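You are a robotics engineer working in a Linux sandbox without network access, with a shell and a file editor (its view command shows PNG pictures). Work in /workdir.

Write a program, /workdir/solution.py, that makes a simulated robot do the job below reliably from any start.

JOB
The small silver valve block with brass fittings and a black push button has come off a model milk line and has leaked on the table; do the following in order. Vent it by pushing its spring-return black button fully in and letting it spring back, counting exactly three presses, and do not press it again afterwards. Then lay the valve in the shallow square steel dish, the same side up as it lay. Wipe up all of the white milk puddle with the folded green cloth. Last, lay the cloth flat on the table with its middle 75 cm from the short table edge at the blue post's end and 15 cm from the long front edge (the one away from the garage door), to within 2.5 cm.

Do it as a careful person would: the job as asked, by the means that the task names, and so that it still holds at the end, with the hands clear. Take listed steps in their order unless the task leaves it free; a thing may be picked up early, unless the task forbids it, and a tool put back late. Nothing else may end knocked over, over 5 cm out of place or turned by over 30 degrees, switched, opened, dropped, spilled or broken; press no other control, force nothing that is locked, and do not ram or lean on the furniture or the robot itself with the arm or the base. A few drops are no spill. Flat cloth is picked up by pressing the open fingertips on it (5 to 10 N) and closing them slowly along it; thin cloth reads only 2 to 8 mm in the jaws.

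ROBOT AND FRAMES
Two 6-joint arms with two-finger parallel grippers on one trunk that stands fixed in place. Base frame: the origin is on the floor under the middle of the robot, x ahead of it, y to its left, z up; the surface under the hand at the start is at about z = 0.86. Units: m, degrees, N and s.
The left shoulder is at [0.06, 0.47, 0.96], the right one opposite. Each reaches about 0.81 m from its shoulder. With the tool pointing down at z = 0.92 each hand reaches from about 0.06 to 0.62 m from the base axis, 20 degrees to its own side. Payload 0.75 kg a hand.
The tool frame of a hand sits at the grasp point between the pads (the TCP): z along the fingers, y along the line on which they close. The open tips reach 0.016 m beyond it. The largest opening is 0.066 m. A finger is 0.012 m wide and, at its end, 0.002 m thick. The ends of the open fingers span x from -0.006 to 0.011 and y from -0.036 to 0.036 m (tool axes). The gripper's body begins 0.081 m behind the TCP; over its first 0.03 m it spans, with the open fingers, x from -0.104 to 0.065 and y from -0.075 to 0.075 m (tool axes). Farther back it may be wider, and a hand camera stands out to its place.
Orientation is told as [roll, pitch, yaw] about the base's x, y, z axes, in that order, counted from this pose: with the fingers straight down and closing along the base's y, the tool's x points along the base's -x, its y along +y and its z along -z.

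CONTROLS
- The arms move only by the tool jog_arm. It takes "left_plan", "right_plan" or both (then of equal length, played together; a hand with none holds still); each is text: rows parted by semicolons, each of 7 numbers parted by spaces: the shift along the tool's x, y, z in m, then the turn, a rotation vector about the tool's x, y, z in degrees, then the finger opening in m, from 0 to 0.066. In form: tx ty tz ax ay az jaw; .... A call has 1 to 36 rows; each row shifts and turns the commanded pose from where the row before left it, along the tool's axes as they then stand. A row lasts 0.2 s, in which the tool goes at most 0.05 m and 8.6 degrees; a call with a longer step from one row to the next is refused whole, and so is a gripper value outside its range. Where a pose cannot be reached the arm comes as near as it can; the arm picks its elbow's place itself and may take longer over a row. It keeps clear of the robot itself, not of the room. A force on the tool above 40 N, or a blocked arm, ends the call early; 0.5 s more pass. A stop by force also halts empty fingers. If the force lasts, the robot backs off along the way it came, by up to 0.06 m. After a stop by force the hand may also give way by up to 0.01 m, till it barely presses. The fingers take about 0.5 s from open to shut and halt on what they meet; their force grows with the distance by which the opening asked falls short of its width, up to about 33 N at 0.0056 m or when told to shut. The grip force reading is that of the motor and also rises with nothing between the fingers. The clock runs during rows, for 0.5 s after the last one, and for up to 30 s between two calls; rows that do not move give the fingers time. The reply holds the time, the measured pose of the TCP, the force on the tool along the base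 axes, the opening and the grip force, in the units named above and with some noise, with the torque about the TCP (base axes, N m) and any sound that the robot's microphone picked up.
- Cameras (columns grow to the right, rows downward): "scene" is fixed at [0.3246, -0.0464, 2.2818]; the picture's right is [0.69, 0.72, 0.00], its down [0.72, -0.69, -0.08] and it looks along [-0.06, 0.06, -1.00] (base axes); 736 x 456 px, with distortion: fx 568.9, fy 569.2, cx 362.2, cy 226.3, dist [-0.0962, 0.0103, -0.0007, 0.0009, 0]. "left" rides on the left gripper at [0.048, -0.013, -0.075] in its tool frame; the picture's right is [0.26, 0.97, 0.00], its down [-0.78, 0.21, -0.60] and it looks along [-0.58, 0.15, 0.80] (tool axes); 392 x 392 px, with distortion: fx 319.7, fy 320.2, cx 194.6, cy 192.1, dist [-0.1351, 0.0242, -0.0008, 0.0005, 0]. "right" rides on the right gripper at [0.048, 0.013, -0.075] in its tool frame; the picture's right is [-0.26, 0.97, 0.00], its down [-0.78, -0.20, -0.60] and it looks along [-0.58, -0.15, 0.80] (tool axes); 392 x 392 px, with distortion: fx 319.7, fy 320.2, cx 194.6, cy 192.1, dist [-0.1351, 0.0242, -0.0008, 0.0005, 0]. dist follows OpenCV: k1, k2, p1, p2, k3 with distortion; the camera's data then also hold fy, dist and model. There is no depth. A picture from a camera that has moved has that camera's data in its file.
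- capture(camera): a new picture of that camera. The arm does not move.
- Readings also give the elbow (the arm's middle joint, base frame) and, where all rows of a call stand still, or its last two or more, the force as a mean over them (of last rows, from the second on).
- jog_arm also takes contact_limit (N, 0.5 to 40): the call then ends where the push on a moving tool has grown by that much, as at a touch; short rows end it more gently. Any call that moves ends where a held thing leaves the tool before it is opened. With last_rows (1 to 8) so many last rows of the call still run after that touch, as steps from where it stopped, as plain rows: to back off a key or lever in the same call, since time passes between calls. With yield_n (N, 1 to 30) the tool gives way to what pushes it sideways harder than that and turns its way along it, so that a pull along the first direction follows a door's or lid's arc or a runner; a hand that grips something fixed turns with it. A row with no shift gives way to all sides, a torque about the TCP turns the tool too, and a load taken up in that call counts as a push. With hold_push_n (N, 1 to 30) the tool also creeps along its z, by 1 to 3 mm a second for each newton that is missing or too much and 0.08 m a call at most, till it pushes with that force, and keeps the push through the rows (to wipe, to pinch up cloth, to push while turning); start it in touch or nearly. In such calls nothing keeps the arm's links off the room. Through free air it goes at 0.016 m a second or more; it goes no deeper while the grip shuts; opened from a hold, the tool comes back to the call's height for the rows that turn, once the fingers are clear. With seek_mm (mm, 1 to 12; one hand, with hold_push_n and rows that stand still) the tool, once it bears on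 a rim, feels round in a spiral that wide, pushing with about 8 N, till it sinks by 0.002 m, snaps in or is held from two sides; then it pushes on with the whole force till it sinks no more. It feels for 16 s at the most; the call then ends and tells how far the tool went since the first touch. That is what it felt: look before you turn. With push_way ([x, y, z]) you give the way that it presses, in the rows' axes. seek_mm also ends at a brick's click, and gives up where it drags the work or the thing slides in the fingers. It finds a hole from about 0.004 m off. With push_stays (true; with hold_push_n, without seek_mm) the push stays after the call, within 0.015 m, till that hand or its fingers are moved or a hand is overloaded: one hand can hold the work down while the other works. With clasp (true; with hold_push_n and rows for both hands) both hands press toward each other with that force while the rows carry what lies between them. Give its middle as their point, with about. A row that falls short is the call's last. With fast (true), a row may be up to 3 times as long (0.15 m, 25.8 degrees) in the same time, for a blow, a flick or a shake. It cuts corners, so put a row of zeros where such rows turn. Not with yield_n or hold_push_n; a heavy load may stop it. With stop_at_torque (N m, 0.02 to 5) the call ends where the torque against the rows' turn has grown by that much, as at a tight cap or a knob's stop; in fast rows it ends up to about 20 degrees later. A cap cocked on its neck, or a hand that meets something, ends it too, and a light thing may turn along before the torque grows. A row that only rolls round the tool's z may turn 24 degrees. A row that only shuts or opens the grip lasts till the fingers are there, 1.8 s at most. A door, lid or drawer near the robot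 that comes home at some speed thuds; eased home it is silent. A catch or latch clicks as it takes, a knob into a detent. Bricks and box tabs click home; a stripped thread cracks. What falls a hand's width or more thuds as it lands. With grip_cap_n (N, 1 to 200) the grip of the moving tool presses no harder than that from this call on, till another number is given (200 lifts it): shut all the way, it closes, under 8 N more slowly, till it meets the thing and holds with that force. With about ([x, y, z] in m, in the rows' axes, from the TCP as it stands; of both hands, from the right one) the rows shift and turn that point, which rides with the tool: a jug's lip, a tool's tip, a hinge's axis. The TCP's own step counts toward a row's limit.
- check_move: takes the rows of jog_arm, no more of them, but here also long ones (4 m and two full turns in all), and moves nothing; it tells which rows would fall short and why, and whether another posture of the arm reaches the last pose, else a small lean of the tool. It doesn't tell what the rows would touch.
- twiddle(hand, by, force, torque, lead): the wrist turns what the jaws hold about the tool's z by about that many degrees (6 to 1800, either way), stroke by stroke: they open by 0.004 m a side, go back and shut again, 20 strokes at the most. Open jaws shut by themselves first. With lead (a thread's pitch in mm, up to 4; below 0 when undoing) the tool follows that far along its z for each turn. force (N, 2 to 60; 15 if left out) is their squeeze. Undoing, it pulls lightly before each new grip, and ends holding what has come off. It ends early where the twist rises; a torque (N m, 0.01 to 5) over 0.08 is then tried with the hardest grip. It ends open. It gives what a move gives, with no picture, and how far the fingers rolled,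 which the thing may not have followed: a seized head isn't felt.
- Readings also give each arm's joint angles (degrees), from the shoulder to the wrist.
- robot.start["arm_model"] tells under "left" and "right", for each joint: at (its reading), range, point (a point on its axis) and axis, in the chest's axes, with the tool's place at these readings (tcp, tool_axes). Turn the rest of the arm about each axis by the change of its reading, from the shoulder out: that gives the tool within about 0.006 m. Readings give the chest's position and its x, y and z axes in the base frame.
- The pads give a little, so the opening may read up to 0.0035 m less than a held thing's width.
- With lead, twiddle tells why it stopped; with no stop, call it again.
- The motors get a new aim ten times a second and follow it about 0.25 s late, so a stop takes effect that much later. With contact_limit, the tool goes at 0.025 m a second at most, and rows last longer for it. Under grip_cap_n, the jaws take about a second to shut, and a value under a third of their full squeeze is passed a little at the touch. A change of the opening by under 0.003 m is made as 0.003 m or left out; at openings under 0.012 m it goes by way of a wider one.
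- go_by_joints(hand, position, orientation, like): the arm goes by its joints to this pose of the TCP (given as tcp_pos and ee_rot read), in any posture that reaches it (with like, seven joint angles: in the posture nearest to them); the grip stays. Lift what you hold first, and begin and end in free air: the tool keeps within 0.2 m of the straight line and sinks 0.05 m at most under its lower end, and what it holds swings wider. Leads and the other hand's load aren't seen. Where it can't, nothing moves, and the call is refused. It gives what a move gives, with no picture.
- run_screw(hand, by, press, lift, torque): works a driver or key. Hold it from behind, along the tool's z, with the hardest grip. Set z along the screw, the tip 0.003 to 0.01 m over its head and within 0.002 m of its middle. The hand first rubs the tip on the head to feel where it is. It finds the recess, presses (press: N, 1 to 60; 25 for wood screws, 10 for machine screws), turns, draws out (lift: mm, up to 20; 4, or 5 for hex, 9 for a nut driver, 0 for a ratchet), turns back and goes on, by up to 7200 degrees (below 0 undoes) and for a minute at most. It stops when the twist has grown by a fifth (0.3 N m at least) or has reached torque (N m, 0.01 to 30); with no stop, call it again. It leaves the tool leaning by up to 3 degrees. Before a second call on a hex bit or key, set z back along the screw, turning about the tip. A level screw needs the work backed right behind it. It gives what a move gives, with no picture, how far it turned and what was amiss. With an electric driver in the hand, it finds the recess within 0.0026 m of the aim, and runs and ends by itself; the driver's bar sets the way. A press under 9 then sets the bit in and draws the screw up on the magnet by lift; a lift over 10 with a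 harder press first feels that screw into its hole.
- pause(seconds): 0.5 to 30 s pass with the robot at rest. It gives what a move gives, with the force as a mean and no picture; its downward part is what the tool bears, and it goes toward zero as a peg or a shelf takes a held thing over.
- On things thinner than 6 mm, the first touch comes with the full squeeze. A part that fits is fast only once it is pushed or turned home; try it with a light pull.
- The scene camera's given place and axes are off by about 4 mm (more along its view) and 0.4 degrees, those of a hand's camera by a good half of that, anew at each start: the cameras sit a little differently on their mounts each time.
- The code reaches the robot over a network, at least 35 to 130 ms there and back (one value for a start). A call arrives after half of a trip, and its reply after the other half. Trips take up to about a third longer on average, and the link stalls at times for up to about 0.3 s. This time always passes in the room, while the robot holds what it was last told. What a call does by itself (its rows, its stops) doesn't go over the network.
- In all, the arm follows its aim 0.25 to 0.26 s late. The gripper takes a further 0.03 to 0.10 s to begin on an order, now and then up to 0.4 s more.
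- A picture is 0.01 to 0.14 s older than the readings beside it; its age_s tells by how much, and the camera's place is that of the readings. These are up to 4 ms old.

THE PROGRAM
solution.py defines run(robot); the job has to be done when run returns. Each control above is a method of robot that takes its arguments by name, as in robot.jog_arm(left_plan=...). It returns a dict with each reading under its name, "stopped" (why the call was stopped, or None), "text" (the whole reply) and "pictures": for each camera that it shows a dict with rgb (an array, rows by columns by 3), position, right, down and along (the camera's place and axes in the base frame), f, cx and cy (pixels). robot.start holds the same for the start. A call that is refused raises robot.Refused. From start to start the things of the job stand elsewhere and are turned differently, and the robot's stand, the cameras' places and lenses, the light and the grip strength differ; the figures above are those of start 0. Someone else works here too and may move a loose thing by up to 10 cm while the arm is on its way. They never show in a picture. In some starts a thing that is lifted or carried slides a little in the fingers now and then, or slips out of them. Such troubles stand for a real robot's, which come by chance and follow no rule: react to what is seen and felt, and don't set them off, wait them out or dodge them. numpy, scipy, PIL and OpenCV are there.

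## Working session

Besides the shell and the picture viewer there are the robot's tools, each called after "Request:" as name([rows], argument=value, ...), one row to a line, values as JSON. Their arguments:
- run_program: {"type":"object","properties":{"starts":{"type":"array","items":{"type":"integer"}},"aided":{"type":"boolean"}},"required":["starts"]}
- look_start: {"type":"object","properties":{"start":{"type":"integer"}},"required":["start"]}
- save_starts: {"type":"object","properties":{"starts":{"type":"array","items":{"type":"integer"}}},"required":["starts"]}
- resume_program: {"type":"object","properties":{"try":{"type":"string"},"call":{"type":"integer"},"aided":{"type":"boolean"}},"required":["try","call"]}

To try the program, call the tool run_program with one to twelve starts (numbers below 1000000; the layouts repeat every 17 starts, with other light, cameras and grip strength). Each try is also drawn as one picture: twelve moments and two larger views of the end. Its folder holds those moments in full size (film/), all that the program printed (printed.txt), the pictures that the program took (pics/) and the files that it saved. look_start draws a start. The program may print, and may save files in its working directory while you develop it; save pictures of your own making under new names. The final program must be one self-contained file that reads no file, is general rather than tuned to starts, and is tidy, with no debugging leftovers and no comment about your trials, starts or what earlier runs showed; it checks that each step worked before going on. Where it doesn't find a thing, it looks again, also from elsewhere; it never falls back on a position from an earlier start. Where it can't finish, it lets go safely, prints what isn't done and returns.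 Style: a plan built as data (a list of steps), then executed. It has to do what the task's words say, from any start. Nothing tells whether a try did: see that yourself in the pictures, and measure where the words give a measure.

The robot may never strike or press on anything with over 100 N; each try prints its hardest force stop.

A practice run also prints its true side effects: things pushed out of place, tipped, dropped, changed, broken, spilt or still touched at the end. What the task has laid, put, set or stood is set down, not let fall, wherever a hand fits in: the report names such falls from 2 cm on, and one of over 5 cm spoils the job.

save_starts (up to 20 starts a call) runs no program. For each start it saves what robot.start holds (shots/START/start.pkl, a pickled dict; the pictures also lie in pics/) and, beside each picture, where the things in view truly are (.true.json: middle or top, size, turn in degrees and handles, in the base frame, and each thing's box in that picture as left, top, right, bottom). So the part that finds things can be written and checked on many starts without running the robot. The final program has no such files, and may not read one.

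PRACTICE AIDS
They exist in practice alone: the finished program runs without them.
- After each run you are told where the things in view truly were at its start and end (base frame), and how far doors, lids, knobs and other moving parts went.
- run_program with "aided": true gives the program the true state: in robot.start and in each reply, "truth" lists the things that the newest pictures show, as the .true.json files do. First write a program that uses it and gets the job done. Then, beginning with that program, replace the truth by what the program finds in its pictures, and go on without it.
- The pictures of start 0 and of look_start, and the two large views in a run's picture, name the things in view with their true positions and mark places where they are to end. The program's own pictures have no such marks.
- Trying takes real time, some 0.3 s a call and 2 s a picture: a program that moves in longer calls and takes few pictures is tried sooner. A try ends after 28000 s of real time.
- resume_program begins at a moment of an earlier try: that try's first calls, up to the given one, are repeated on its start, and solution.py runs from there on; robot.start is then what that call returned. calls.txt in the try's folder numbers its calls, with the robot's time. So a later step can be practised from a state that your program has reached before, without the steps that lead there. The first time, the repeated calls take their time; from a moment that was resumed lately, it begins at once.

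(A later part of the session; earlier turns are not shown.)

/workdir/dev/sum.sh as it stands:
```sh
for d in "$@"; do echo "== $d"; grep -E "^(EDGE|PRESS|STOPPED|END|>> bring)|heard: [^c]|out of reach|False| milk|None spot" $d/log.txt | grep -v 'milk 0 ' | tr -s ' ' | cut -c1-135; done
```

```bash
cd /workdir && cat dev/spy.py dev/x_edge.py dev/vs.py; sh dev/sum.sh runs/013_start*
```

```text
import pickle, time
np.set_printoptions(precision=4, suppress=True, linewidth=250)
LOG = open('log.txt', 'w')
def log(*a): print(*a, file=LOG, flush=True)
def truth(r):
    t = r.get('truth') or []
    if isinstance(t, dict): t = t.get('things', t)
    return {x['name']: x for x in t}
def erot(R): return Rotation.from_matrix(R).as_euler('xyz', degrees=True).round(1)
class Spy:
    def __init__(s, robot): s.robot = robot; s.n = 0; s.last = dict(robot.start); s.T = truth(robot.start)
    def __getattr__(s, k): return getattr(s.robot, k)
    def jog_arm(s, **kw):
        r = s.robot.jog_arm(**kw); s.last = dict(r)
        if r['stopped']: log('STOPPED', r['t'], r['stopped'])
        for l in r['text'].split('\n'):
            if l and 'joints allow' not in l and 'stops so far' not in l and 'stopped in' not in l and not l.startswith(('left_', 'right_', 't:', 'chest')): log('TEXT', r['t'], l[:200])
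        return r
    def capture(s, camera):
        r = s.robot.capture(camera=camera); s.T.update(truth(r))
        if camera == 'scene': s.keep(View(r['pictures']['scene']), camera)
        return r
    def keep(s, view, camera, **more):
        d = dict(view.__dict__); d['rgb'] = d['rgb'].astype(np.uint8); d['free'] = d['free'].astype(np.uint8)
        pickle.dump(dict(view=d, T=s.T, t=s.last['t'], **more), open('v%03d_%s.pkl' % (s.n, camera), 'wb')); s.n += 1
def tv():
    v, b = SPY.T.get('push-button air valve'), SPY.T.get('black valve button')
    return (v['centre'], v['yaw'], v['tilt'], b['now']) if v and b else None
def after(owner, name, f):
    g = owner[name] if isinstance(owner, dict) else getattr(owner, name)
    def h(*a, **k):
        r = g(*a, **k); f(r, *a, **k); return r
    if isinstance(owner, dict): owner[name] = h
    else: setattr(owner, name, h)
def before(owner, name):
    g = getattr(owner, name)
    def h(*a, **k):
        log('>>', name, SPY.last['t'], *[np.round(x, 3).tolist() if name == 'slide_cloth' else x for x in a[1:]]); return g(*a, **k)
    setattr(owner, name, h)
after(Arm, 'play', lambda r, s, rows, push=None: log('    mv', s.side[0], s.reply['t'], 'n', len(rows), 'push', push, (s.position * 1000).round(1), erot(s.axes @ DOWN), 'lag', ((s.aim - s.position) * 1000).round(1), 'F', s.force, 'w', s.width, s.reply[s.side + '_gripper_force'], 'q', s.reply[s.side + '_joint angles'][3:], round(s.wrist_angle(s.position, s.axes))))
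after(Arm, 'look', lambda r, s: SPY.keep(r, s.side, position=s.position, axes=s.axes, width=s.width))
def sv(r, j, view):
    v, L = j.valve, j.left
    log('  valve', SPY.n - 1, r, (v.middle * 1000).round(), erot(v.axes), 'stroke %.1f match %.2f' % (v.stroke, v.match), 'pad', (v.axes.T @ (L.position + L.axes[:, 0] * 0.003 - v.origin) * 1000).round(1), erot(v.axes.T @ L.axes @ DOWN), tv(), 'w', L.width)
after(Job, 'sight_valve', sv)
def sd(r, view, g): log('  dishfit', SPY.n - 1, r and (r.origin, erot(r.axes), '%.2f' % r.match), 'spot %.2f' % g.match, g.origin, [SPY.T.get('square weighing dish', {}).get(k) for k in ('centre', 'yaw')])
after(globals(), 'fit_dish', sd)
after(globals(), 'spot_dish', lambda r, *a: log('  dishspot', SPY.n - 1, r and (r.origin, round(heading(r.axes)), round(r.match, 2))))
after(globals(), 'spot_valve', lambda r, *a: log('  valvespot', SPY.n - 1, r and (r.middle, round(heading(r.axes)), round(r.match, 2))))
after(globals(), 'find_edge', lambda r, *a: log('  edge', SPY.n - 1, '%.3f' % r.length, r.outward, '%.4f' % r.offset))
after(globals(), 'find_cloth', lambda r, *a: log('  cloth', SPY.n - 1, r and (r.middle, JOB.from_edges(r.middle), '%.1f %.2f' % (r.yaw, r.share)), [SPY.T.get('folded cleaning cloth', {}).get(k) for k in ('centre', 'yaw', 'size')]))
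after(globals(), 'shows_cloth', lambda r, *a: log('  shows_cloth', SPY.n - 1, r))
after(Job, 'milk_in', lambda r, *a: log('  milk', SPY.n - 1, [(len(p), p.mean(0).round(3).tolist()) for p in r]))
for _n in ('press_button', 'pick_up_valve', 'valve_is_in_dish'): after(Job, _n, lambda r, *a, _n=_n: log('<<', _n, r))
for _n in ('press_button', 'pick_up_valve', 'carry_over_dish', 'let_go', 'bring_valve_nearer', 'slide_cloth'): before(Job, _n)
def _init(r, j, robot):
    global JOB; JOB = j
after(Job, '__init__', _init)
_pb = Job.press_button
def pb(j):
    j.seen = []; r = _pb(j); a, b, c = j.seen[-3:]
    log('PRESS', r, 'looks', len(j.seen), 'pad', a[0], a[1], 'in', b[2], 'stroke %.1f' % (b[3] - a[3]), 'w', b[4], b[5], 'turn', b[1][2], c[1][2], 'pic', SPY.n - 2); return r
Job.press_button = pb
after(Job, 'sight_valve', lambda r, j, view: getattr(j, 'seen', []).append(((j.valve.axes.T @ (j.left.position + j.left.axes[:, 0] * 0.003 - j.valve.origin) * 1000).round(1), erot(j.valve.axes.T @ j.left.axes @ DOWN), tv() and tv()[2:], j.valve.stroke, j.left.width, j.left.reply['left_gripper_force'])))
_run = run
def run(robot):
    global SPY
    SPY = Spy(robot); _run(SPY); log('END', SPY.last['t'], 'clicks', JOB.left.clicks, JOB.right.clicks); print('t', SPY.last['t'], 'clicks', JOB.left.clicks)
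def edge_test(j):
    e = j.short_edge_from_dish(); log('EDGE hand-scene %.1f mm' % (1000 * (e.offset - e.outward @ j.on_table([0.15, 0]))), j.short.length)
PLAN.insert(1, ('edge test', edge_test))
import sys; sys.path.insert(0,'dev')
from data import *
# usage: vs.py cols run:n,n,n ...
ims=[]
for a in sys.argv[2:]:
    r,ns=a.split(':')
    for n in ns.split(','): ims.append(label(masked(lv('runs/%s/v%03d_*'%(r,int(n)))),r+' '+n))
sheet('/tmp/a.png',ims,int(sys.argv[1]))
== runs/013_start10
EDGE hand-scene -7.5 mm 0.3091299859806895
PRESS 1 looks 7 pad [40.7 21.4 10.5] [ 0.7 -0.1 -109. ] in (0, 0.004) stroke 3.9 w 0.0497 32.0 turn -104.5 -101.1 pic 7
PRESS 1 looks 7 pad [40.3 21.6 7.7] [ 0. 0.1 -109.2] in (0, 0.004) stroke 1.6 w 0.0489 32.1 turn -103.4 -99.9 pic 14
PRESS 1 looks 5 pad [40.7 21.7 7.8] [ 0.8 -0.1 -108.9] in (0, 0.004) stroke 1.6 w 0.0494 32.8 turn -104.4 -100.3 pic 19
 milk 34 []
END 327.6 clicks 3 0
== runs/013_start13
EDGE hand-scene 9.7 mm 0.3457976382225752
PRESS 1 looks 8 pad [39.6 22.4 7.8] [ -0.4 -0.3 -108.9] in (0, 0.004) stroke 1.8 w 0.0495 29.2 turn -104.4 -100.0 pic 8
PRESS 1 looks 7 pad [39.5 22.8 6.2] [ -0.1 -0.4 -108.8] in (0, 0.004) stroke 1.9 w 0.0492 32.3 turn -104.4 -100.8 pic 15
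PRESS 1 looks 7 pad [40. 22.5 6.8] [ -0. 0.1 -108.7] in (0, 0.004) stroke 1.8 w 0.0492 28.8 turn -104.6 -100.5 pic 22
 milk 36 []
END 323.3 clicks 3 0
== runs/013_start15
EDGE hand-scene 7.1 mm 0.35138294771313666
PRESS 1 looks 6 pad [41.5 23. 7.2] [ 0.9 -0.5 -109.1] in (0, 0.004) stroke 5.4 w 0.0477 28.2 turn -100.4 -98.0 pic 6
PRESS 1 looks 7 pad [41. 21. 7.3] [ -0.4 -0.3 -109.2] in (0, 0.004) stroke 5.3 w 0.0488 32.1 turn -102.6 -99.3 pic 13
PRESS 1 looks 7 pad [40.3 22.2 7.1] [ 0.2 0.2 -108.1] in (0, 0.004) stroke 3.6 w 0.0495 32.4 turn -104.4 -106.1 pic 20
END 236.5 clicks 3 0
== runs/013_start22
EDGE hand-scene -14.1 mm 0.3221860102377832
PRESS 1 looks 7 pad [41.1 21.8 7.4] [ -0.5 0. -109. ] in (0, 0.004) stroke 4.7 w 0.0496 33.0 turn -104.7 -100.4 pic 7
PRESS 1 looks 7 pad [40.8 23.2 8. ] [ -0.2 0.4 -109. ] in (0, 0.004) stroke 2.0 w 0.0482 33.2 turn -102.4 -98.1 pic 14
END 199.7 clicks 2 0
== runs/013_start24
EDGE hand-scene 7.7 mm 0.3132597314193845
PRESS 1 looks 6 pad [39.7 22.3 7.4] [ -2.2 -1.2 -108.6] in (0, 0.004) stroke 1.8 w 0.0499 31.1 turn -105.3 -100.4 pic 7
PRESS 1 looks 5 pad [39.7 21.5 7. ] [ -1.5 -1.6 -108.3] in (0, 0.004) stroke 1.2 w 0.0493 33.1 turn -103.9 -99.8 pic 12
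PRESS 1 looks 6 pad [40.5 23. 8.5] [ -1.5 -0.4 -108.8] in (2, 0.004) stroke 3.8 w 0.0493 31.8 turn -103.9 -98.4 pic 18
STOPPED 140.8 stopped in row 5 (left hand): the held thing left the tool; the commanded pose is now the measured one
<< pick_up_valve False
<< valve_is_in_dish False
 milk 40 []
END 334.2 clicks 3 0
== runs/013_start6
EDGE hand-scene -5.0 mm 0.3577745258808136
PRESS 1 looks 6 pad [40.6 22.7 6.5] [ -0. 0.4 -108.9] in (1, 0.004) stroke 5.9 w 0.0496 32.3 turn -104.8 -100.3 pic 6
PRESS 1 looks 6 pad [39.2 22. 7.1] [ 1. 0.9 -109. ] in (2, 0.004) stroke 0.4 w 0.0496 32.1 turn -104.9 -100.5 pic 12
PRESS 1 looks 6 pad [39.4 22.8 7.2] [ -0. 0.6 -109. ] in (0, 0.004) stroke 1.1 w 0.0495 32.6 turn -104.8 -101.2 pic 18
 milk 30 []
END 300.8 clicks 3 0
```

```bash
cd /workdir && awk '/^PRESS/{n++} n>=2' runs/013_start22/log.txt | tr -s ' ' | cut -c1-230 | head -70
```

```text
PRESS 1 looks 7 pad [40.8 23.2 8. ] [ -0.2 0.4 -109. ] in (0, 0.004) stroke 2.0 w 0.0482 33.2 turn -102.4 -98.1 pic 14
>> press_button 89.5
 mv l 91.9 n 6 push None [420.1 130.7 929.1] [ -1.3 -7.4 -153. ] lag [ 1.5 -3.7 27.9] F [-0.9 1.2 -8.6] w 0.0661 0.0 q [67.2, 6.3, 84.0, -113.3] -112
 mv l 93.0 n 3 push None [420.1 130.7 929.1] [ -1.3 -7.4 -153. ] lag [ 1.5 -3.7 27.9] F [-1.7 2.4 -9.2] w 0.0661 0.1 q [67.2, 6.3, 84.0, -113.3] -112
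 mv l 94.8 n 6 push None [429. 141.2 994.3] [ 0.3 -0.9 -164.6] lag [-0.9 -0.3 26.1] F [-0.9 0.7 -8.3] w 0.0661 0.0 q [61.9, 0.9, 89.9, -123.3] -123
 valve 16 True [379. 131. 875.] [ -8.8 8.6 -57. ] stroke 0.0 match 0.77 pad [ 23.8 30.7 127. ] [ 6. 10. -107.8] ([0.395, 0.131, 0.874], 34.0, 0, -0.0) w 0.0661
 mv l 97.3 n 8 push None [413.5 127.6 932.9] [ -3.3 -9.2 -165.3] lag [-1.7 -1.5 3.9] F [ 2.2 -1.4 3.9] w 0.0661 0.1 q [62.7, 5.8, 89.9, -124.2] -124
 mv l 98.9 n 5 push None [410.6 127.8 908. ] [ -5.7 -11.2 -164.8] lag [ 0.7 -3.5 6.3] F [-16.8 15.5 -3.3] w 0.0661 0.1 q [62.5, 6.2, 90.2, -124.2] -123
 mv l 99.9 n 2 push None [413.5 125.3 906. ] [ -5.3 -10.9 -164.9] lag [ 0.2 -3. 6.8] F [-2.9 3.4 1.5] w 0.0661 0.1 q [61.8, 6.1, 89.8, -124.2] -123
 valve 17 True [387. 133. 879.] [ -7. 10.1 -56.3] stroke 0.9 match 0.79 pad [39.7 16.3 32.5] [ 2.1 -1. -109.9] ([0.395, 0.131, 0.874], 34.0, 0, -0.0) w 0.0661
 mv l 101.3 n 2 push None [418.9 127.8 910.8] [ -7.4 -10.1 -163.9] lag [ 1.2 -3.2 6.4] F [-18.3 18. -3.8] w 0.0661 0.0 q [58.4, 4.5, 93.0, -123.0] -122
 valve 18 True [386. 133. 879.] [ -6.6 12.1 -56.7] stroke 1.2 match 0.80 pad [38.6 22.2 38.1] [ 2.2 -0.1 -108.7] ([0.395, 0.131, 0.874], 34.0, 0, -0.0) w 0.0661
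 mv l 103.0 n 3 push None [418.9 127.8 910.8] [ -7.4 -10.1 -163.9] lag [ 1.2 -3.2 6.4] F [-18.6 17.7 -3.8] w 0.0661 0.0 q [58.3, 4.5, 93.0, -123.0] -122
 mv l 104.5 n 5 push None [416.6 127.7 888.5] [ -8.9 -9.8 -164.1] lag [-1.7 -1.7 2.8] F [ 4.5 -3.4 6.6] w 0.0661 0.1 q [60.1, 3.5, 90.9, -122.9] -122
 mv l 105.5 n 2 push None [415.6 128.5 885.5] [ -8.9 -9.4 -164.3] lag [-3.5 -1. -1.8] F [ 8. -7. 13.] w 0.0655 0.1 q [61.0, 3.1, 90.0, -122.9] -122
 mv l 106.5 n 2 push None [415.6 128.6 885.5] [ -8.9 -9.5 -164.3] lag [-5.4 -0.5 -6.5] F [ 16. -13.8 17.4] w 0.0655 0.1 q [61.0, 3.2, 90.0, -122.9] -122
 valve 19 True [388. 134. 879.] [ -7.3 6.9 -55.6] stroke 0.7 match 0.81 pad [42.7 20.6 11. ] [ -4.7 -0.3 -109.5] ([0.395, 0.131, 0.874], 34.0, 0, -0.0) w 0.0655
 valve 20 True [387. 134. 879.] [ -7.4 6. -55.4] stroke 0.5 match 0.81 pad [42.9 20.6 10.7] [ -5.6 -0.6 -109.5] ([0.395, 0.131, 0.874], 34.0, 0, -0.0) w 0.0655
 valve 21 True [387. 134. 879.] [ -7.5 6. -55.4] stroke 0.5 match 0.81 pad [43. 20.7 10.8] [ -5.6 -0.5 -109.5] ([0.395, 0.131, 0.874], 34.0, 0, -0.0) w 0.0655
 valve 22 True [387. 134. 879.] [ -7.5 6. -55.4] stroke 0.5 match 0.81 pad [42.9 20.6 10.8] [ -5.6 -0.5 -109.5] ([0.395, 0.131, 0.874], 34.0, 0, -0.0) w 0.0655
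 valve 23 True [387. 134. 879.] [ -7.5 5.9 -55.4] stroke 0.4 match 0.81 pad [43. 20.7 10.9] [ -5.7 -0.5 -109.5] ([0.395, 0.131, 0.874], 34.0, 0, -0.0) w 0.0655
 mv l 111.2 n 6 push None [410. 133.2 908.9] [ -11.8 -11.3 -163.7] lag [ 0.2 -5.1 18.9] F [-8.2 8.8 -6.4] w 0.0661 0.0 q [56.9, 3.3, 97.4, -122.5] -121
 mv l 112.8 n 5 push None [415.1 127.1 925.2] [ -9.9 -10.4 -164.3] lag [ 0.8 -3.8 27.7] F [-0.3 1.4 -7.9] w 0.0661 0.2 q [54.1, 3.5, 98.5, -122.5] -122
 mv l 113.9 n 2 push None [417.2 125.9 934. ] [ -8.2 -9.2 -164.5] lag [-0.7 -1.3 23.7] F [ 21.7 -20.6 2.7] w 0.0661 0.0 q [54.7, 3.4, 97.4, -122.5] -122
 mv l 115.1 n 3 push None [417.1 126.1 933.9] [ -8.2 -9.2 -164.5] lag [-0.6 -1.5 23.8] F [ 21.9 -21.1 2.9] w 0.0661 0.0 q [54.8, 3.3, 97.3, -122.5] -122
 mv l 116.6 n 5 push None [425.6 140.9 994.9] [ 0.2 0. -164.8] lag [-0.4 2.4 21.9] F [ 19.1 -17.2 5.5] w 0.0661 0.0 q [63.3, 0.1, 89.0, -122.9] -123
 valve 24 True [376. 134. 875.] [ -8.3 7.7 -57.3] stroke 0.2 match 0.75 pad [ 28.2 28.7 127. ] [ 5.2 10.2 -107.7] ([0.393, 0.134, 0.874], 34.0, 0, -0.0) w 0.0661
 mv l 119.2 n 8 push None [409.6 133.2 930.7] [ -3. -8.6 -165.1] lag [-0.3 -0.7 2.7] F [ 3. -3.3 6.3] w 0.0661 0.0 q [66.3, 5.5, 87.6, -124.3] -123
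 mv l 120.8 n 5 push None [408.2 131.8 906.3] [ -5.1 -10.9 -165. ] lag [ 1.5 -2.9 7.2] F [-16.9 15.3 -3.8] w 0.0661 0.0 q [65.4, 6.1, 88.2, -124.6] -123
 mv l 121.7 n 2 push None [410. 131.1 907.3] [ -4.9 -10.6 -165.3] lag [ 1.5 -4.4 6.7] F [-15.7 14.6 -1.6] w 0.0661 0.0 q [65.0, 6.0, 88.2, -124.9] -124
 valve 25 True [383. 136. 878.] [ -7.4 9. -56.6] stroke 0.4 match 0.80 pad [37.5 16.8 33.6] [ 1.3 -0.7 -109.9] ([0.393, 0.134, 0.874], 34.0, 0, -0.0) w 0.0661
 mv l 123.2 n 2 push None [417.5 130.7 910.9] [ -6.1 -9.6 -164.7] lag [ 1. -3.7 6.2] F [-18.6 17.1 -3. ] w 0.0661 0.0 q [61.5, 4.6, 90.5, -124.0] -123
 valve 26 True [383. 136. 879.] [ -7.2 10.6 -56.9] stroke 0.8 match 0.79 pad [40.5 22.9 39. ] [ 1.9 0.5 -109. ] ([0.393, 0.134, 0.874], 34.0, 0, -0.0) w 0.0661
 mv l 124.8 n 3 push None [417.6 130.7 910.9] [ -6.1 -9.6 -164.7] lag [ 0.9 -3.7 6.2] F [-18. 16.2 -2.3] w 0.0661 0.1 q [61.5, 4.6, 90.5, -124.0] -123
 mv l 126.4 n 5 push None [412.8 131.3 888.7] [ -7.4 -9.8 -164.5] lag [-1.3 -2.5 2.1] F [ 4.2 -3.1 5.4] w 0.0661 0.2 q [64.0, 4.2, 88.0, -123.6] -122
 mv l 127.4 n 2 push None [412.3 131.7 884.7] [ -7.4 -9.8 -164.5] lag [-3. -1.6 -2. ] F [ 13.5 -11.4 14.3] w 0.0652 0.1 q [64.5, 4.2, 87.4, -123.6] -122
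 mv l 128.3 n 2 push None [412.3 131.9 884.6] [ -7.2 -9.8 -164.5] lag [-4.7 -1. -6. ] F [ 13.9 -12.3 16.7] w 0.0655 0.2 q [64.8, 4.3, 87.1, -123.7] -122
 valve 27 True [385. 137. 879.] [ -7.1 7.1 -56.3] stroke 0.6 match 0.81 pad [42.1 20.2 10.1] [ -2.6 -0.8 -109.1] ([0.393, 0.134, 0.874], 34.0, 0, -0.0) w 0.0655
 valve 28 True [385. 137. 879.] [ -7.2 6.7 -56.2] stroke 0.5 match 0.82 pad [42.2 20.2 10. ] [ -3. -0.8 -109.1] ([0.393, 0.134, 0.874], 34.0, 0, -0.0) w 0.0655
 valve 29 True [385. 137. 879.] [ -7.2 6.6 -56.1] stroke 0.5 match 0.81 pad [42.2 20.2 10. ] [ -3.1 -0.9 -109.1] ([0.393, 0.134, 0.874], 34.0, 0, -0.0) w 0.0655
 valve 30 True [385. 137. 879.] [ -7.3 6.8 -56.1] stroke 0.5 match 0.81 pad [42.2 20.2 10.1] [ -3. -0.8 -109.1] ([0.393, 0.134, 0.874], 34.0, 0, -0.0) w 0.0655
 valve 31 True [385. 137. 879.] [ -7.2 6.8 -56.2] stroke 0.6 match 0.81 pad [42.1 20.2 9.9] [ -2.9 -0.9 -109.1] ([0.393, 0.134, 0.874], 34.0, 0, -0.0) w 0.0655
 mv l 132.9 n 6 push None [406.3 136.1 906.6] [ -10.1 -11.7 -164. ] lag [ 1.3 -5.2 21.6] F [-5.9 5.1 -8.5] w 0.0661 0.0 q [61.1, 4.4, 94.3, -123.2] -122
 mv l 134.5 n 5 push None [412.9 129.9 929. ] [ -7.9 -10.3 -164.4] lag [ 0.8 -3.6 26.6] F [-3.1 2.6 -8.8] w 0.0661 0.0 q [57.8, 4.4, 95.7, -123.0] -122
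 mv l 135.6 n 3 push None [412.9 129.9 929.1] [ -7.9 -10.3 -164.4] lag [ 0.8 -3.6 26.5] F [-1.8 2.7 -9.4] w 0.0661 0.0 q [57.8, 4.4, 95.7, -123.0] -122
 mv l 137.2 n 5 push None [425.9 141.2 999.3] [ 0.6 0.3 -165.9] lag [-1.3 2.5 20.3] F [ 19.2 -18.3 5.3] w 0.0661 0.0 q [63.1, 0.1, 89.1, -124.0] -124
 mv l 138.2 n 2 push None [424.1 148.2 989.4] [ 0. 0.2 -165.5] lag [-1.5 1.7 20. ] F [ 18.1 -16.5 4.7] w 0.0661 0.0 q [66.5, -0.2, 87.2, -124.0] -124
 valve 32 True [374. 138. 876.] [ -7.3 8.7 -58.1] stroke 0.3 match 0.76 pad [ 23.6 34.9 119.9] [ 6.3 9.7 -107.4] ([0.39, 0.138, 0.874], 33.0, 0, -0.0) w 0.0661
 mv l 140.7 n 8 push None [405.6 138.6 926.6] [ -5. -8.5 -165.5] lag [ 0.1 -4.7 6. ] F [-16. 14.3 -2.4] w 0.0661 0.1 q [67.3, 4.3, 88.3, -124.4] -124
 mv l 142.1 n 4 push None [408. 131.8 912.2] [ -5.7 -9.5 -165.8] lag [-0.2 -4.6 6.3] F [-17.3 16.2 -3.5] w 0.0661 0.2 q [65.0, 4.7, 88.8, -124.6] -124
 mv l 143.1 n 2 push None [407.6 132.1 908.9] [ -6. -9.8 -165.9] lag [-0.2 -4.7 5.9] F [-15.9 15.3 -2.5] w 0.0661 0.1 q [65.0, 4.7, 88.8, -124.7] -124
 valve 33 True [380. 140. 878.] [ -7.5 9.4 -57.3] stroke 0.4 match 0.80 pad [39.4 15.8 35.8] [ 0.5 0.3 -109.7] ([0.39, 0.138, 0.874], 33.0, 0, -0.0) w 0.0661
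 mv l 144.5 n 2 push None [411.7 133.2 910.1] [ -6.4 -10.1 -165.8] lag [ 2.1 -3.4 5.9] F [-18. 15.6 -2.7] w 0.0661 0.0 q [63.3, 4.7, 90.1, -125.0] -124
 mv l 145.5 n 2 push None [414.7 134. 909.5] [ -6.6 -9.9 -165.3] lag [ 1.5 -3.2 6. ] F [-18.3 16. -2.7] w 0.0661 0.1 q [62.7, 4.4, 90.4, -124.6] -124
 valve 34 True [380. 140. 879.] [ -6.6 10.4 -57.7] stroke 1.0 match 0.80 pad [40.5 23.6 36.4] [ 1.3 -0.4 -108.8] ([0.39, 0.138, 0.874], 33.0, 0, -0.0) w 0.0661
 mv l 147.2 n 3 push None [414.9 134.2 909.2] [ -6.8 -9.9 -165.2] lag [ 1.3 -3.4 6.3] F [-18. 16.9 -3.7] w 0.0661 0.2 q [62.5, 4.3, 90.5, -124.5] -124
 mv l 148.8 n 5 push None [412.1 135. 890.2] [ -7. -9.5 -165. ] lag [-2.6 -2.8 1.6] F [ 4.7 -2.9 6.1] w 0.0661 0.0 q [65.7, 4.0, 87.0, -124.3] -123
 mv l 149.7 n 2 push None [409.2 134.9 884.7] [ -7.5 -9.3 -165.4] lag [-3.7 -2.1 -1.6] F [12.5 -9.6 15.3] w 0.0655 0.1 q [66.5, 3.6, 86.3, -124.3] -123
 valve 35 True [382. 141. 879.] [ -7.4 5.4 -56.5] stroke 0.3 match 0.81 pad [42.6 20.1 9.8] [ -4.6 -0.6 -109.4] ([0.39, 0.138, 0.874], 33.0, 0, -0.0) w 0.0655
 valve 36 True [382. 141. 879.] [ -7.4 5.2 -56.5] stroke 0.3 match 0.81 pad [42.7 20.1 9.7] [ -4.8 -0.6 -109.4] ([0.39, 0.138, 0.874], 33.0, 0, -0.0) w 0.0655
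 valve 37 True [382. 141. 879.] [ -7.3 5.2 -56.6] stroke 0.2 match 0.81 pad [42.7 20.3 9.8] [ -4.8 -0.7 -109.3] ([0.39, 0.138, 0.874], 33.0, 0, -0.0) w 0.0655
 valve 38 True [382. 141. 879.] [ -7.4 5.1 -56.5] stroke 0.3 match 0.81 pad [42.7 20.1 9.7] [ -5. -0.6 -109.4] ([0.39, 0.138, 0.874], 33.0, 0, -0.0) w 0.0655
 valve 39 True [382. 141. 879.] [ -7.4 5.1 -56.5] stroke 0.1 match 0.81 pad [42.8 20.2 9.9] [ -5. -0.6 -109.4] ([0.39, 0.138, 0.874], 33.0, 0, -0.0) w 0.0655
 mv l 154.4 n 6 push None [403.5 138.8 906.7] [ -10.4 -11.1 -165.3] lag [ 2. -6. 26.1] F [-2.1 2. -9. ] w 0.0661 0.1 q [62.6, 3.5, 93.6, -124.1] -123
 mv l 156.0 n 5 push None [409.9 132.2 934.7] [ -7.4 -9.4 -165.6] lag [ 1.7 -3.6 25.4] F [-3.1 1.3 -9.3] w 0.0661 0.0 q [59.8, 3.7, 94.7, -123.8] -123
 mv l 157.2 n 3 push None [410. 132.1 934.8] [ -7.4 -9.4 -165.6] lag [ 1.6 -3.5 25.3] F [-2.5 2.3 -8.5] w 0.0661 0.0 q [59.8, 3.7, 94.7, -123.8] -123
 mv l 158.7 n 5 push None [422.1 145.8 998. ] [ 0.6 0.3 -165.7] lag [ 0.3 1.6 19.9] F [ 18.2 -16.8 5.5] w 0.0661 0.1 q [65.7, 0.1, 87.9, -124.0] -124
 valve 40 True [371. 141. 875.] [ -8.8 6.3 -58.7] stroke 0.2 match 0.74 pad [ 31.8 28.6 130.9] [ 4.2 10.5 -107.2] ([0.388, 0.141, 0.874], 32.0, 0, -0.0) w 0.0661
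 mv l 161.3 n 8 push None [405.6 139.4 927.9] [ -1.6 -8.6 -166.6] lag [-1.3 -1.4 3.3] F [-1.7 1.2 2.7] w 0.0661 0.1 q [70.6, 6.1, 84.6, -126.4] -125
 mv l 162.6 n 4 push None [403.3 139.6 909.1] [ -3.6 -10.4 -166.8] lag [-0.5 -4.9 5.2] F [-13.4 12.9 -1.1] w 0.0661 0.1 q [70.2, 6.3, 85.2, -126.9] -126
```

```bash
cd /workdir && awk '/^PRESS/{n++} n>=3' runs/013_start15/log.txt | tr -s ' ' | cut -c1-230 | head -60
```

```text
PRESS 1 looks 7 pad [40.3 22.2 7.1] [ 0.2 0.2 -108.1] in (0, 0.004) stroke 3.6 w 0.0495 32.4 turn -104.4 -106.1 pic 20
>> pick_up_valve 103.2
 mv l 105.5 n 6 push None [410.4 47.2 917.4] [ 0.2 3.1 49.1] lag [ 2.9 1.8 14.6] F [-3.7 3.8 -7.5] w 0.0655 0.1 q [50.9, 3.1, 85.7, 98.1] 98
 mv l 106.9 n 4 push None [411.9 46.5 925.9] [-0.8 3.1 49.7] lag [ 2.2 0.9 18.7] F [ 8.3 -9.8 -3.7] w 0.0655 0.1 q [50.5, 3.0, 85.7, 98.7] 99
 mv l 108.0 n 3 push None [411.9 46.5 925.9] [-0.8 3.1 49.7] lag [ 2.2 0.9 18.7] F [ 8. -9.9 -3.6] w 0.0655 0.0 q [50.5, 3.0, 85.7, 98.7] 99
 mv l 113.6 n 25 push None [ 449.7 92.7 1012.6] [ -0.4 -0.9 -114.5] lag [ 1.5 2.6 -2.6] F [-18.1 16.9 -8.9] w 0.0655 0.0 q [29.3, 1.0, 105.9, -70.6] -71
 mv l 115.0 n 4 push None [451.1 96.2 972.5] [ 0. 0. -114.3] lag [-0.5 0.8 16.2] F [ 23.1 -20.9 5.4] w 0.0655 0.1 q [44.0, 0.0, 94.9, -70.7] -71
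 mv l 116.0 n 2 push None [450.3 95.5 990.1] [ 1.9 -0.7 -114.5] lag [-1.7 -0.3 17.4] F [ 16.2 -14.5 2.4] w 0.0655 0.1 q [44.0, -0.1, 94.8, -70.7] -71
 valve 22 True [433. 50. 881.] [ 2.2 1. 154.6] stroke 0.4 match 0.89 pad [ 23.9 -47.6 111.4] [ 1. 1.4 90.9] ([0.433, 0.052, 0.874], -115.0, 0, -0.0) w 0.0655
 mv l 118.4 n 7 push None [447.3 71.6 943.4] [ 3.4 -2.8 -115.7] lag [-2.3 0.4 -6.3] F [ 2.3 -0.9 4.8] w 0.0655 0.1 q [50.2, 1.4, 84.8, -70.4] -70
 mv l 120.0 n 5 push None [444.4 71.7 917.2] [ 0.6 -2.3 -115.6] lag [ 0.1 0.7 -3.3] F [-15.9 17. -2.9] w 0.0655 0.1 q [50.4, 1.9, 84.9, -70.4] -70
 mv l 120.9 n 2 push None [446.3 70.4 916. ] [ 0.6 -2.2 -115.6] lag [ 0.7 2.4 -3.1] F [-18.3 16.6 -3.7] w 0.0655 0.0 q [49.2, 1.8, 85.3, -70.4] -70
 valve 23 True [436. 54. 879.] [ 3.2 1. 155.1] stroke -0.0 match 0.89 pad [ 18.2 -20.8 38.3] [-0.4 0.8 89.4] ([0.433, 0.052, 0.874], -115.0, 0, -0.0) w 0.0655
 mv l 122.3 n 2 push None [447.9 75.6 902.5] [ 0.3 -2.7 -114.7] lag [1.9 3.7 7.7] F [ 16.3 -17.6 5.2] w 0.0655 0.0 q [52.3, 2.4, 82.6, -70.5] -70
 mv l 123.7 n 4 push None [449.1 78.4 905.5] [ 0.1 -3. -114.9] lag [ 2. 1.6 15.8] F [ 19.7 -18.1 1. ] w 0.0655 0.0 q [52.5, 2.7, 82.9, -71.1] -71
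 mv l 124.7 n 2 push None [450.7 77.9 913.5] [ 1.2 -3.1 -115. ] lag [ 0.5 0.1 15.9] F [ 19.3 -19.7 1.5] w 0.0655 0.1 q [52.4, 2.6, 82.7, -71.1] -71
 valve 24 True [436. 54. 880.] [ 3.3 1.1 155.2] stroke -0.1 match 0.90 pad [ 17.8 -29.4 35.5] [ 0.1 -0. 89.8] ([0.433, 0.052, 0.874], -115.0, 0, -0.0) w 0.0655
 mv l 126.5 n 3 push None [450.7 78. 913.3] [ 1.2 -3.2 -115. ] lag [ 0.5 -0. 16.1] F [ 20.5 -19. 0.9] w 0.0515 0.0 q [52.6, 2.6, 82.6, -71.1] -71
 mv l 128.0 n 5 push None [450.6 74.3 901.9] [ 2.2 -3.5 -115.1] lag [-0.8 0.2 2.5] F [ 13.5 -13.1 6. ] w 0.0513 0.1 q [54.8, 2.5, 79.3, -71.0] -71
 mv l 129.3 n 4 push None [450.8 74.2 901.6] [ 2.6 -3.6 -114.9] lag [ -2.3 0.6 -10.9] F [ 11.8 -10. 14.3] w 0.051 0.0 q [55.4, 2.5, 78.6, -70.9] -70
 mv l 130.7 n 4 push None [450.9 74.1 901.6] [ 2.4 -3.8 -114.8] lag [ -4. 1. -24.3] F [-14.4 15.1 12.7] w 0.051 0.0 q [55.2, 2.8, 78.8, -70.8] -70
 mv l 132.1 n 4 push None [451.2 73.7 901.6] [ 2.2 -3.8 -114.5] lag [ -5.9 1.9 -37.6] F [-20.5 22.3 21. ] w 0.0502 0.1 q [54.5, 2.8, 79.3, -70.5] -70
 valve 25 True [437. 54. 879.] [ 3. 1.1 155.6] stroke 0.0 match 0.91 pad [ 15.9 -26. 23.4] [ 1.2 -1. 90. ] ([0.433, 0.052, 0.874], -115.0, 0, -0.0) w 0.0502
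 valve 26 True [437. 54. 879.] [ 3. 1.1 155.6] stroke 0.0 match 0.91 pad [ 15.9 -26. 23.3] [ 1.1 -1. 90. ] ([0.433, 0.052, 0.874], -115.0, 0, -0.0) w 0.0502
 valve 27 True [437. 54. 879.] [ 3.1 1.1 155.6] stroke 0.0 match 0.91 pad [ 15.9 -26.1 23.4] [ 1.1 -0.9 90. ] ([0.433, 0.052, 0.874], -115.0, 0, -0.0) w 0.0502
 valve 28 True [437. 54. 879.] [ 3. 1.2 155.6] stroke 0.0 match 0.91 pad [ 15.9 -26.1 23.4] [ 1.1 -1. 90. ] ([0.433, 0.052, 0.874], -115.0, 0, -0.0) w 0.0502
 valve 29 True [437. 54. 879.] [ 3.1 1.2 155.6] stroke 0.0 match 0.91 pad [ 15.9 -26.1 23.4] [ 1.1 -0.9 90. ] ([0.433, 0.052, 0.874], -115.0, 0, -0.0) w 0.0502
 mv l 136.3 n 6 push None [446.4 76.9 908. ] [ -0.9 -3. -114.8] lag [-1.1 -1.3 -3. ] F [-17.2 17.2 -2.8] w 0.0515 0.0 q [50.9, 3.1, 84.8, -70.8] -70
 mv l 137.8 n 5 push None [449.4 72.6 917.5] [ 0.3 -3.4 -114.4] lag [ 1.1 -0.6 13.5] F [ 2.5 -3.1 -3.6] w 0.0515 0.0 q [48.9, 3.0, 85.5, -70.1] -70
 mv l 139.2 n 4 push None [452.5 71.4 926.9] [ 2. -3.7 -114.4] lag [ 0.2 1.3 16.6] F [ 20.8 -20.5 2.3] w 0.0515 0.1 q [49.2, 2.7, 84.5, -70.1] -70
 mv l 140.5 n 3 push None [452.5 71.4 926.9] [ 2. -3.7 -114.4] lag [ 0.2 1.3 16.6] F [ 12.3 -12.3 -2. ] w 0.0655 0.1 q [49.2, 2.7, 84.5, -70.1] -70
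 mv l 142.1 n 5 push None [450.4 91.6 990.7] [ 1.6 -1.1 -114.5] lag [ 0.5 3.4 18.6] F [-0.1 -0.9 -6.8] w 0.0655 0.1 q [42.0, 0.4, 95.8, -70.6] -71
 valve 30 True [433. 50. 880.] [ 2.4 2. 154.7] stroke 0.3 match 0.89 pad [ 20.3 -44.1 112.3] [-0.3 1.2 90.8] ([0.433, 0.052, 0.874], -115.0, 0, -0.0) w 0.0655
 mv l 144.4 n 7 push None [447.3 75.9 933.2] [ 3.3 -2.4 -115.3] lag [-0.7 -0.2 4.7] F [ 10.8 -10. 4.5] w 0.0655 0.0 q [53.2, 1.1, 82.6, -70.2] -70
 mv l 145.8 n 4 push None [446.3 73. 925.9] [ 2.9 -2.7 -115.4] lag [-1. -0.9 -2. ] F [-14.7 15.5 -1.9] w 0.0655 0.1 q [53.0, 1.5, 82.3, -70.3] -70
 mv l 147.1 n 4 push None [444.2 71.3 916.3] [ 2. -2.3 -115.4] lag [ 0.8 0. -3.1] F [-12. 10.9 -0.8] w 0.0655 0.0 q [52.8, 1.5, 82.3, -70.0] -70
 valve 31 True [436. 54. 879.] [ 3.4 2. 155.3] stroke -0.1 match 0.90 pad [ 19.8 -20.7 38.7] [ 0. 0.9 89.4] ([0.433, 0.052, 0.874], -115.0, 0, -0.0) w 0.0655
 mv l 148.6 n 2 push None [448. 74.5 912.1] [ 1.9 -3. -114.8] lag [ 1.3 2.7 -2. ] F [ 3.8 -3. 4.5] w 0.0655 0.0 q [53.6, 2.1, 81.4, -70.3] -70
 mv l 149.5 n 2 push None [448.3 77.1 909.6] [ 1.3 -3.5 -114.8] lag [1.7 2.4 2.1] F [ 7.8 -9.6 4.4] w 0.0655 0.0 q [54.0, 2.8, 81.3, -70.9] -70
 mv l 150.5 n 2 push None [449. 77.8 908.5] [ 1.5 -3.3 -114.9] lag [1.4 1.3 7.2] F [ 5.1 -5.1 0.1] w 0.0655 0.0 q [54.3, 2.6, 81.0, -71.0] -71
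 mv l 151.4 n 2 push None [449.2 77.8 908.5] [ 1.5 -3.2 -114.9] lag [ 0.9 0.3 12.3] F [ 14.2 -13.4 0.5] w 0.0655 0.1 q [54.3, 2.6, 81.0, -71.0] -71
 mv l 152.4 n 2 push None [449. 77.7 908.9] [ 1.5 -3.2 -114.9] lag [ 0.5 -0.6 17. ] F [ 18.9 -18.3 0.4] w 0.0655 0.2 q [54.3, 2.5, 81.0, -71.0] -71
 mv l 153.3 n 2 push None [449.1 76.8 913.2] [ 2. -3.6 -114.9] lag [ 0.1 -0.7 17.5] F [ 18.4 -16.6 0. ] w 0.0655 0.1 q [54.3, 2.7, 80.9, -71.0] -71
 valve 32 True [436. 54. 880.] [ 3.1 2. 155.4] stroke -0.1 match 0.90 pad [ 17.9 -27.8 34.7] [ 0. -0.6 89.8] ([0.433, 0.052, 0.874], -115.0, 0, -0.0) w 0.0655
 mv l 155.2 n 3 push None [448.4 75.8 913.4] [ 2. -3.6 -115. ] lag [ 0.8 0.3 17.3] F [ 13.3 -10.7 -2.3] w 0.0515 0.1 q [54.3, 2.7, 80.9, -70.9] -71
 mv l 156.7 n 5 push None [450.4 74.6 901.4] [ 3.1 -3.5 -114.5] lag [-0.4 0.8 4.7] F [ 13.1 -13.3 5.2] w 0.0513 0.1 q [56.6, 2.2, 77.5, -70.2] -70
 mv l 158.1 n 4 push None [450.8 74.3 901.1] [ 3.4 -3.5 -114.6] lag [-2.1 1.6 -7.5] F [ 8.8 -7.7 11.4] w 0.0512 0.1 q [56.8, 2.1, 77.2, -70.3] -70
 mv l 159.4 n 4 push None [450.9 74.2 901. ] [ 3.3 -3.3 -114.6] lag [ -3.8 2.4 -19.7] F [-14.5 15. 10.9] w 0.051 0.1 q [56.4, 2.0, 77.5, -70.3] -70
 mv l 160.8 n 4 push None [451.1 74.1 900.9] [ 3.2 -3.5 -114.6] lag [ -5.8 3.4 -31.7] F [-0.4 1.5 23.9] w 0.0507 0.1 q [56.4, 2.2, 77.5, -70.4] -70
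 valve 33 True [437. 55. 879.] [ 3.2 2. 155.7] stroke 0.0 match 0.91 pad [ 15.8 -26.2 22.9] [ 1.3 -0.5 89.8] ([0.433, 0.052, 0.874], -115.0, 0, -0.0) w 0.0507
 valve 34 True [437. 55. 879.] [ 3.3 2. 155.7] stroke 0.0 match 0.91 pad [ 15.8 -26.2 23. ] [ 1.3 -0.5 89.8] ([0.433, 0.052, 0.874], -115.0, 0, -0.0) w 0.0507
 valve 35 True [437. 55. 879.] [ 3.3 2. 155.7] stroke 0.0 match 0.91 pad [ 15.8 -26.1 23. ] [ 1.3 -0.5 89.8] ([0.433, 0.052, 0.874], -115.0, 0, -0.0) w 0.0507
 valve 36 True [437. 55. 879.] [ 3.2 2.1 155.7] stroke 0.0 match 0.91 pad [ 15.8 -26.2 23. ] [ 1.2 -0.5 89.8] ([0.433, 0.052, 0.874], -115.0, 0, -0.0) w 0.0507
 valve 37 True [437. 55. 879.] [ 3.2 2.1 155.7] stroke 0.0 match 0.91 pad [ 15.8 -26.2 23. ] [ 1.2 -0.5 89.8] ([0.433, 0.052, 0.874], -115.0, 0, -0.0) w 0.0507
 mv l 164.9 n 5 push None [445. 77.4 905.6] [ 0. -2.7 -114.8] lag [ 0.3 0.1 -0.6] F [-14.7 15.5 -3.3] w 0.0515 0.1 q [53.2, 2.5, 82.8, -70.5] -70
 mv l 166.4 n 5 push None [450.1 73.1 918.9] [ 1.6 -3.1 -115.1] lag [ 1.7 0.8 14.5] F [-4.4 3.4 -7. ] w 0.0515 0.1 q [50.8, 2.4, 83.6, -70.7] -70
 mv l 167.8 n 4 push None [452.6 72.7 926.4] [ 2.9 -3.8 -114.9] lag [ 0.6 2. 18.1] F [ 8.1 -8.4 -3.7] w 0.0515 0.2 q [51.4, 2.6, 82.6, -70.6] -70
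 mv l 169.2 n 3 push None [452.7 72.8 926.4] [ 2.9 -3.8 -114.5] lag [ 0.5 1.9 18.1] F [ 8.6 -8.5 -3.9] w 0.0655 0.1 q [51.4, 2.5, 82.6, -70.3] -70
 mv l 170.7 n 5 push None [452.8 92.8 993.5] [ 2.2 -0.9 -114.5] lag [-1.4 3.1 17.3] F [-1.1 0.8 -7.6] w 0.0655 0.1 q [41.6, 0.1, 95.8, -70.7] -71
 valve 38 True [433. 50. 880.] [ 2.8 2.2 154.7] stroke 0.0 match 0.89 pad [ 18. -45.5 116.1] [ 0.1 1.7 90.8] ([0.433, 0.052, 0.874], -115.0, 0, -0.0) w 0.0655
```

```bash
cd /workdir && python3 dev/vs.py 3 013_start22:16,18,19 013_start15:22,24,25; ls runs/013_start15 runs/013_start15/film | head -40
```

```text
runs/013_start15:
calls.txt
film
film.png
log.txt
pics
printed.txt
solution.py
v000_scene.pkl
v001_left.pkl
v002_left.pkl
v003_left.pkl
v004_left.pkl
v005_left.pkl
v006_left.pkl
v007_left.pkl
v008_left.pkl
v009_left.pkl
v010_left.pkl
v011_left.pkl
v012_left.pkl
v013_left.pkl
v014_left.pkl
v015_left.pkl
v016_left.pkl
v017_left.pkl
v018_left.pkl
v019_left.pkl
v020_left.pkl
v021_left.pkl
v022_left.pkl
v023_left.pkl
v024_left.pkl
v025_left.pkl
v026_left.pkl
v027_left.pkl
v028_left.pkl
v029_left.pkl
v030_left.pkl
v031_left.pkl
```

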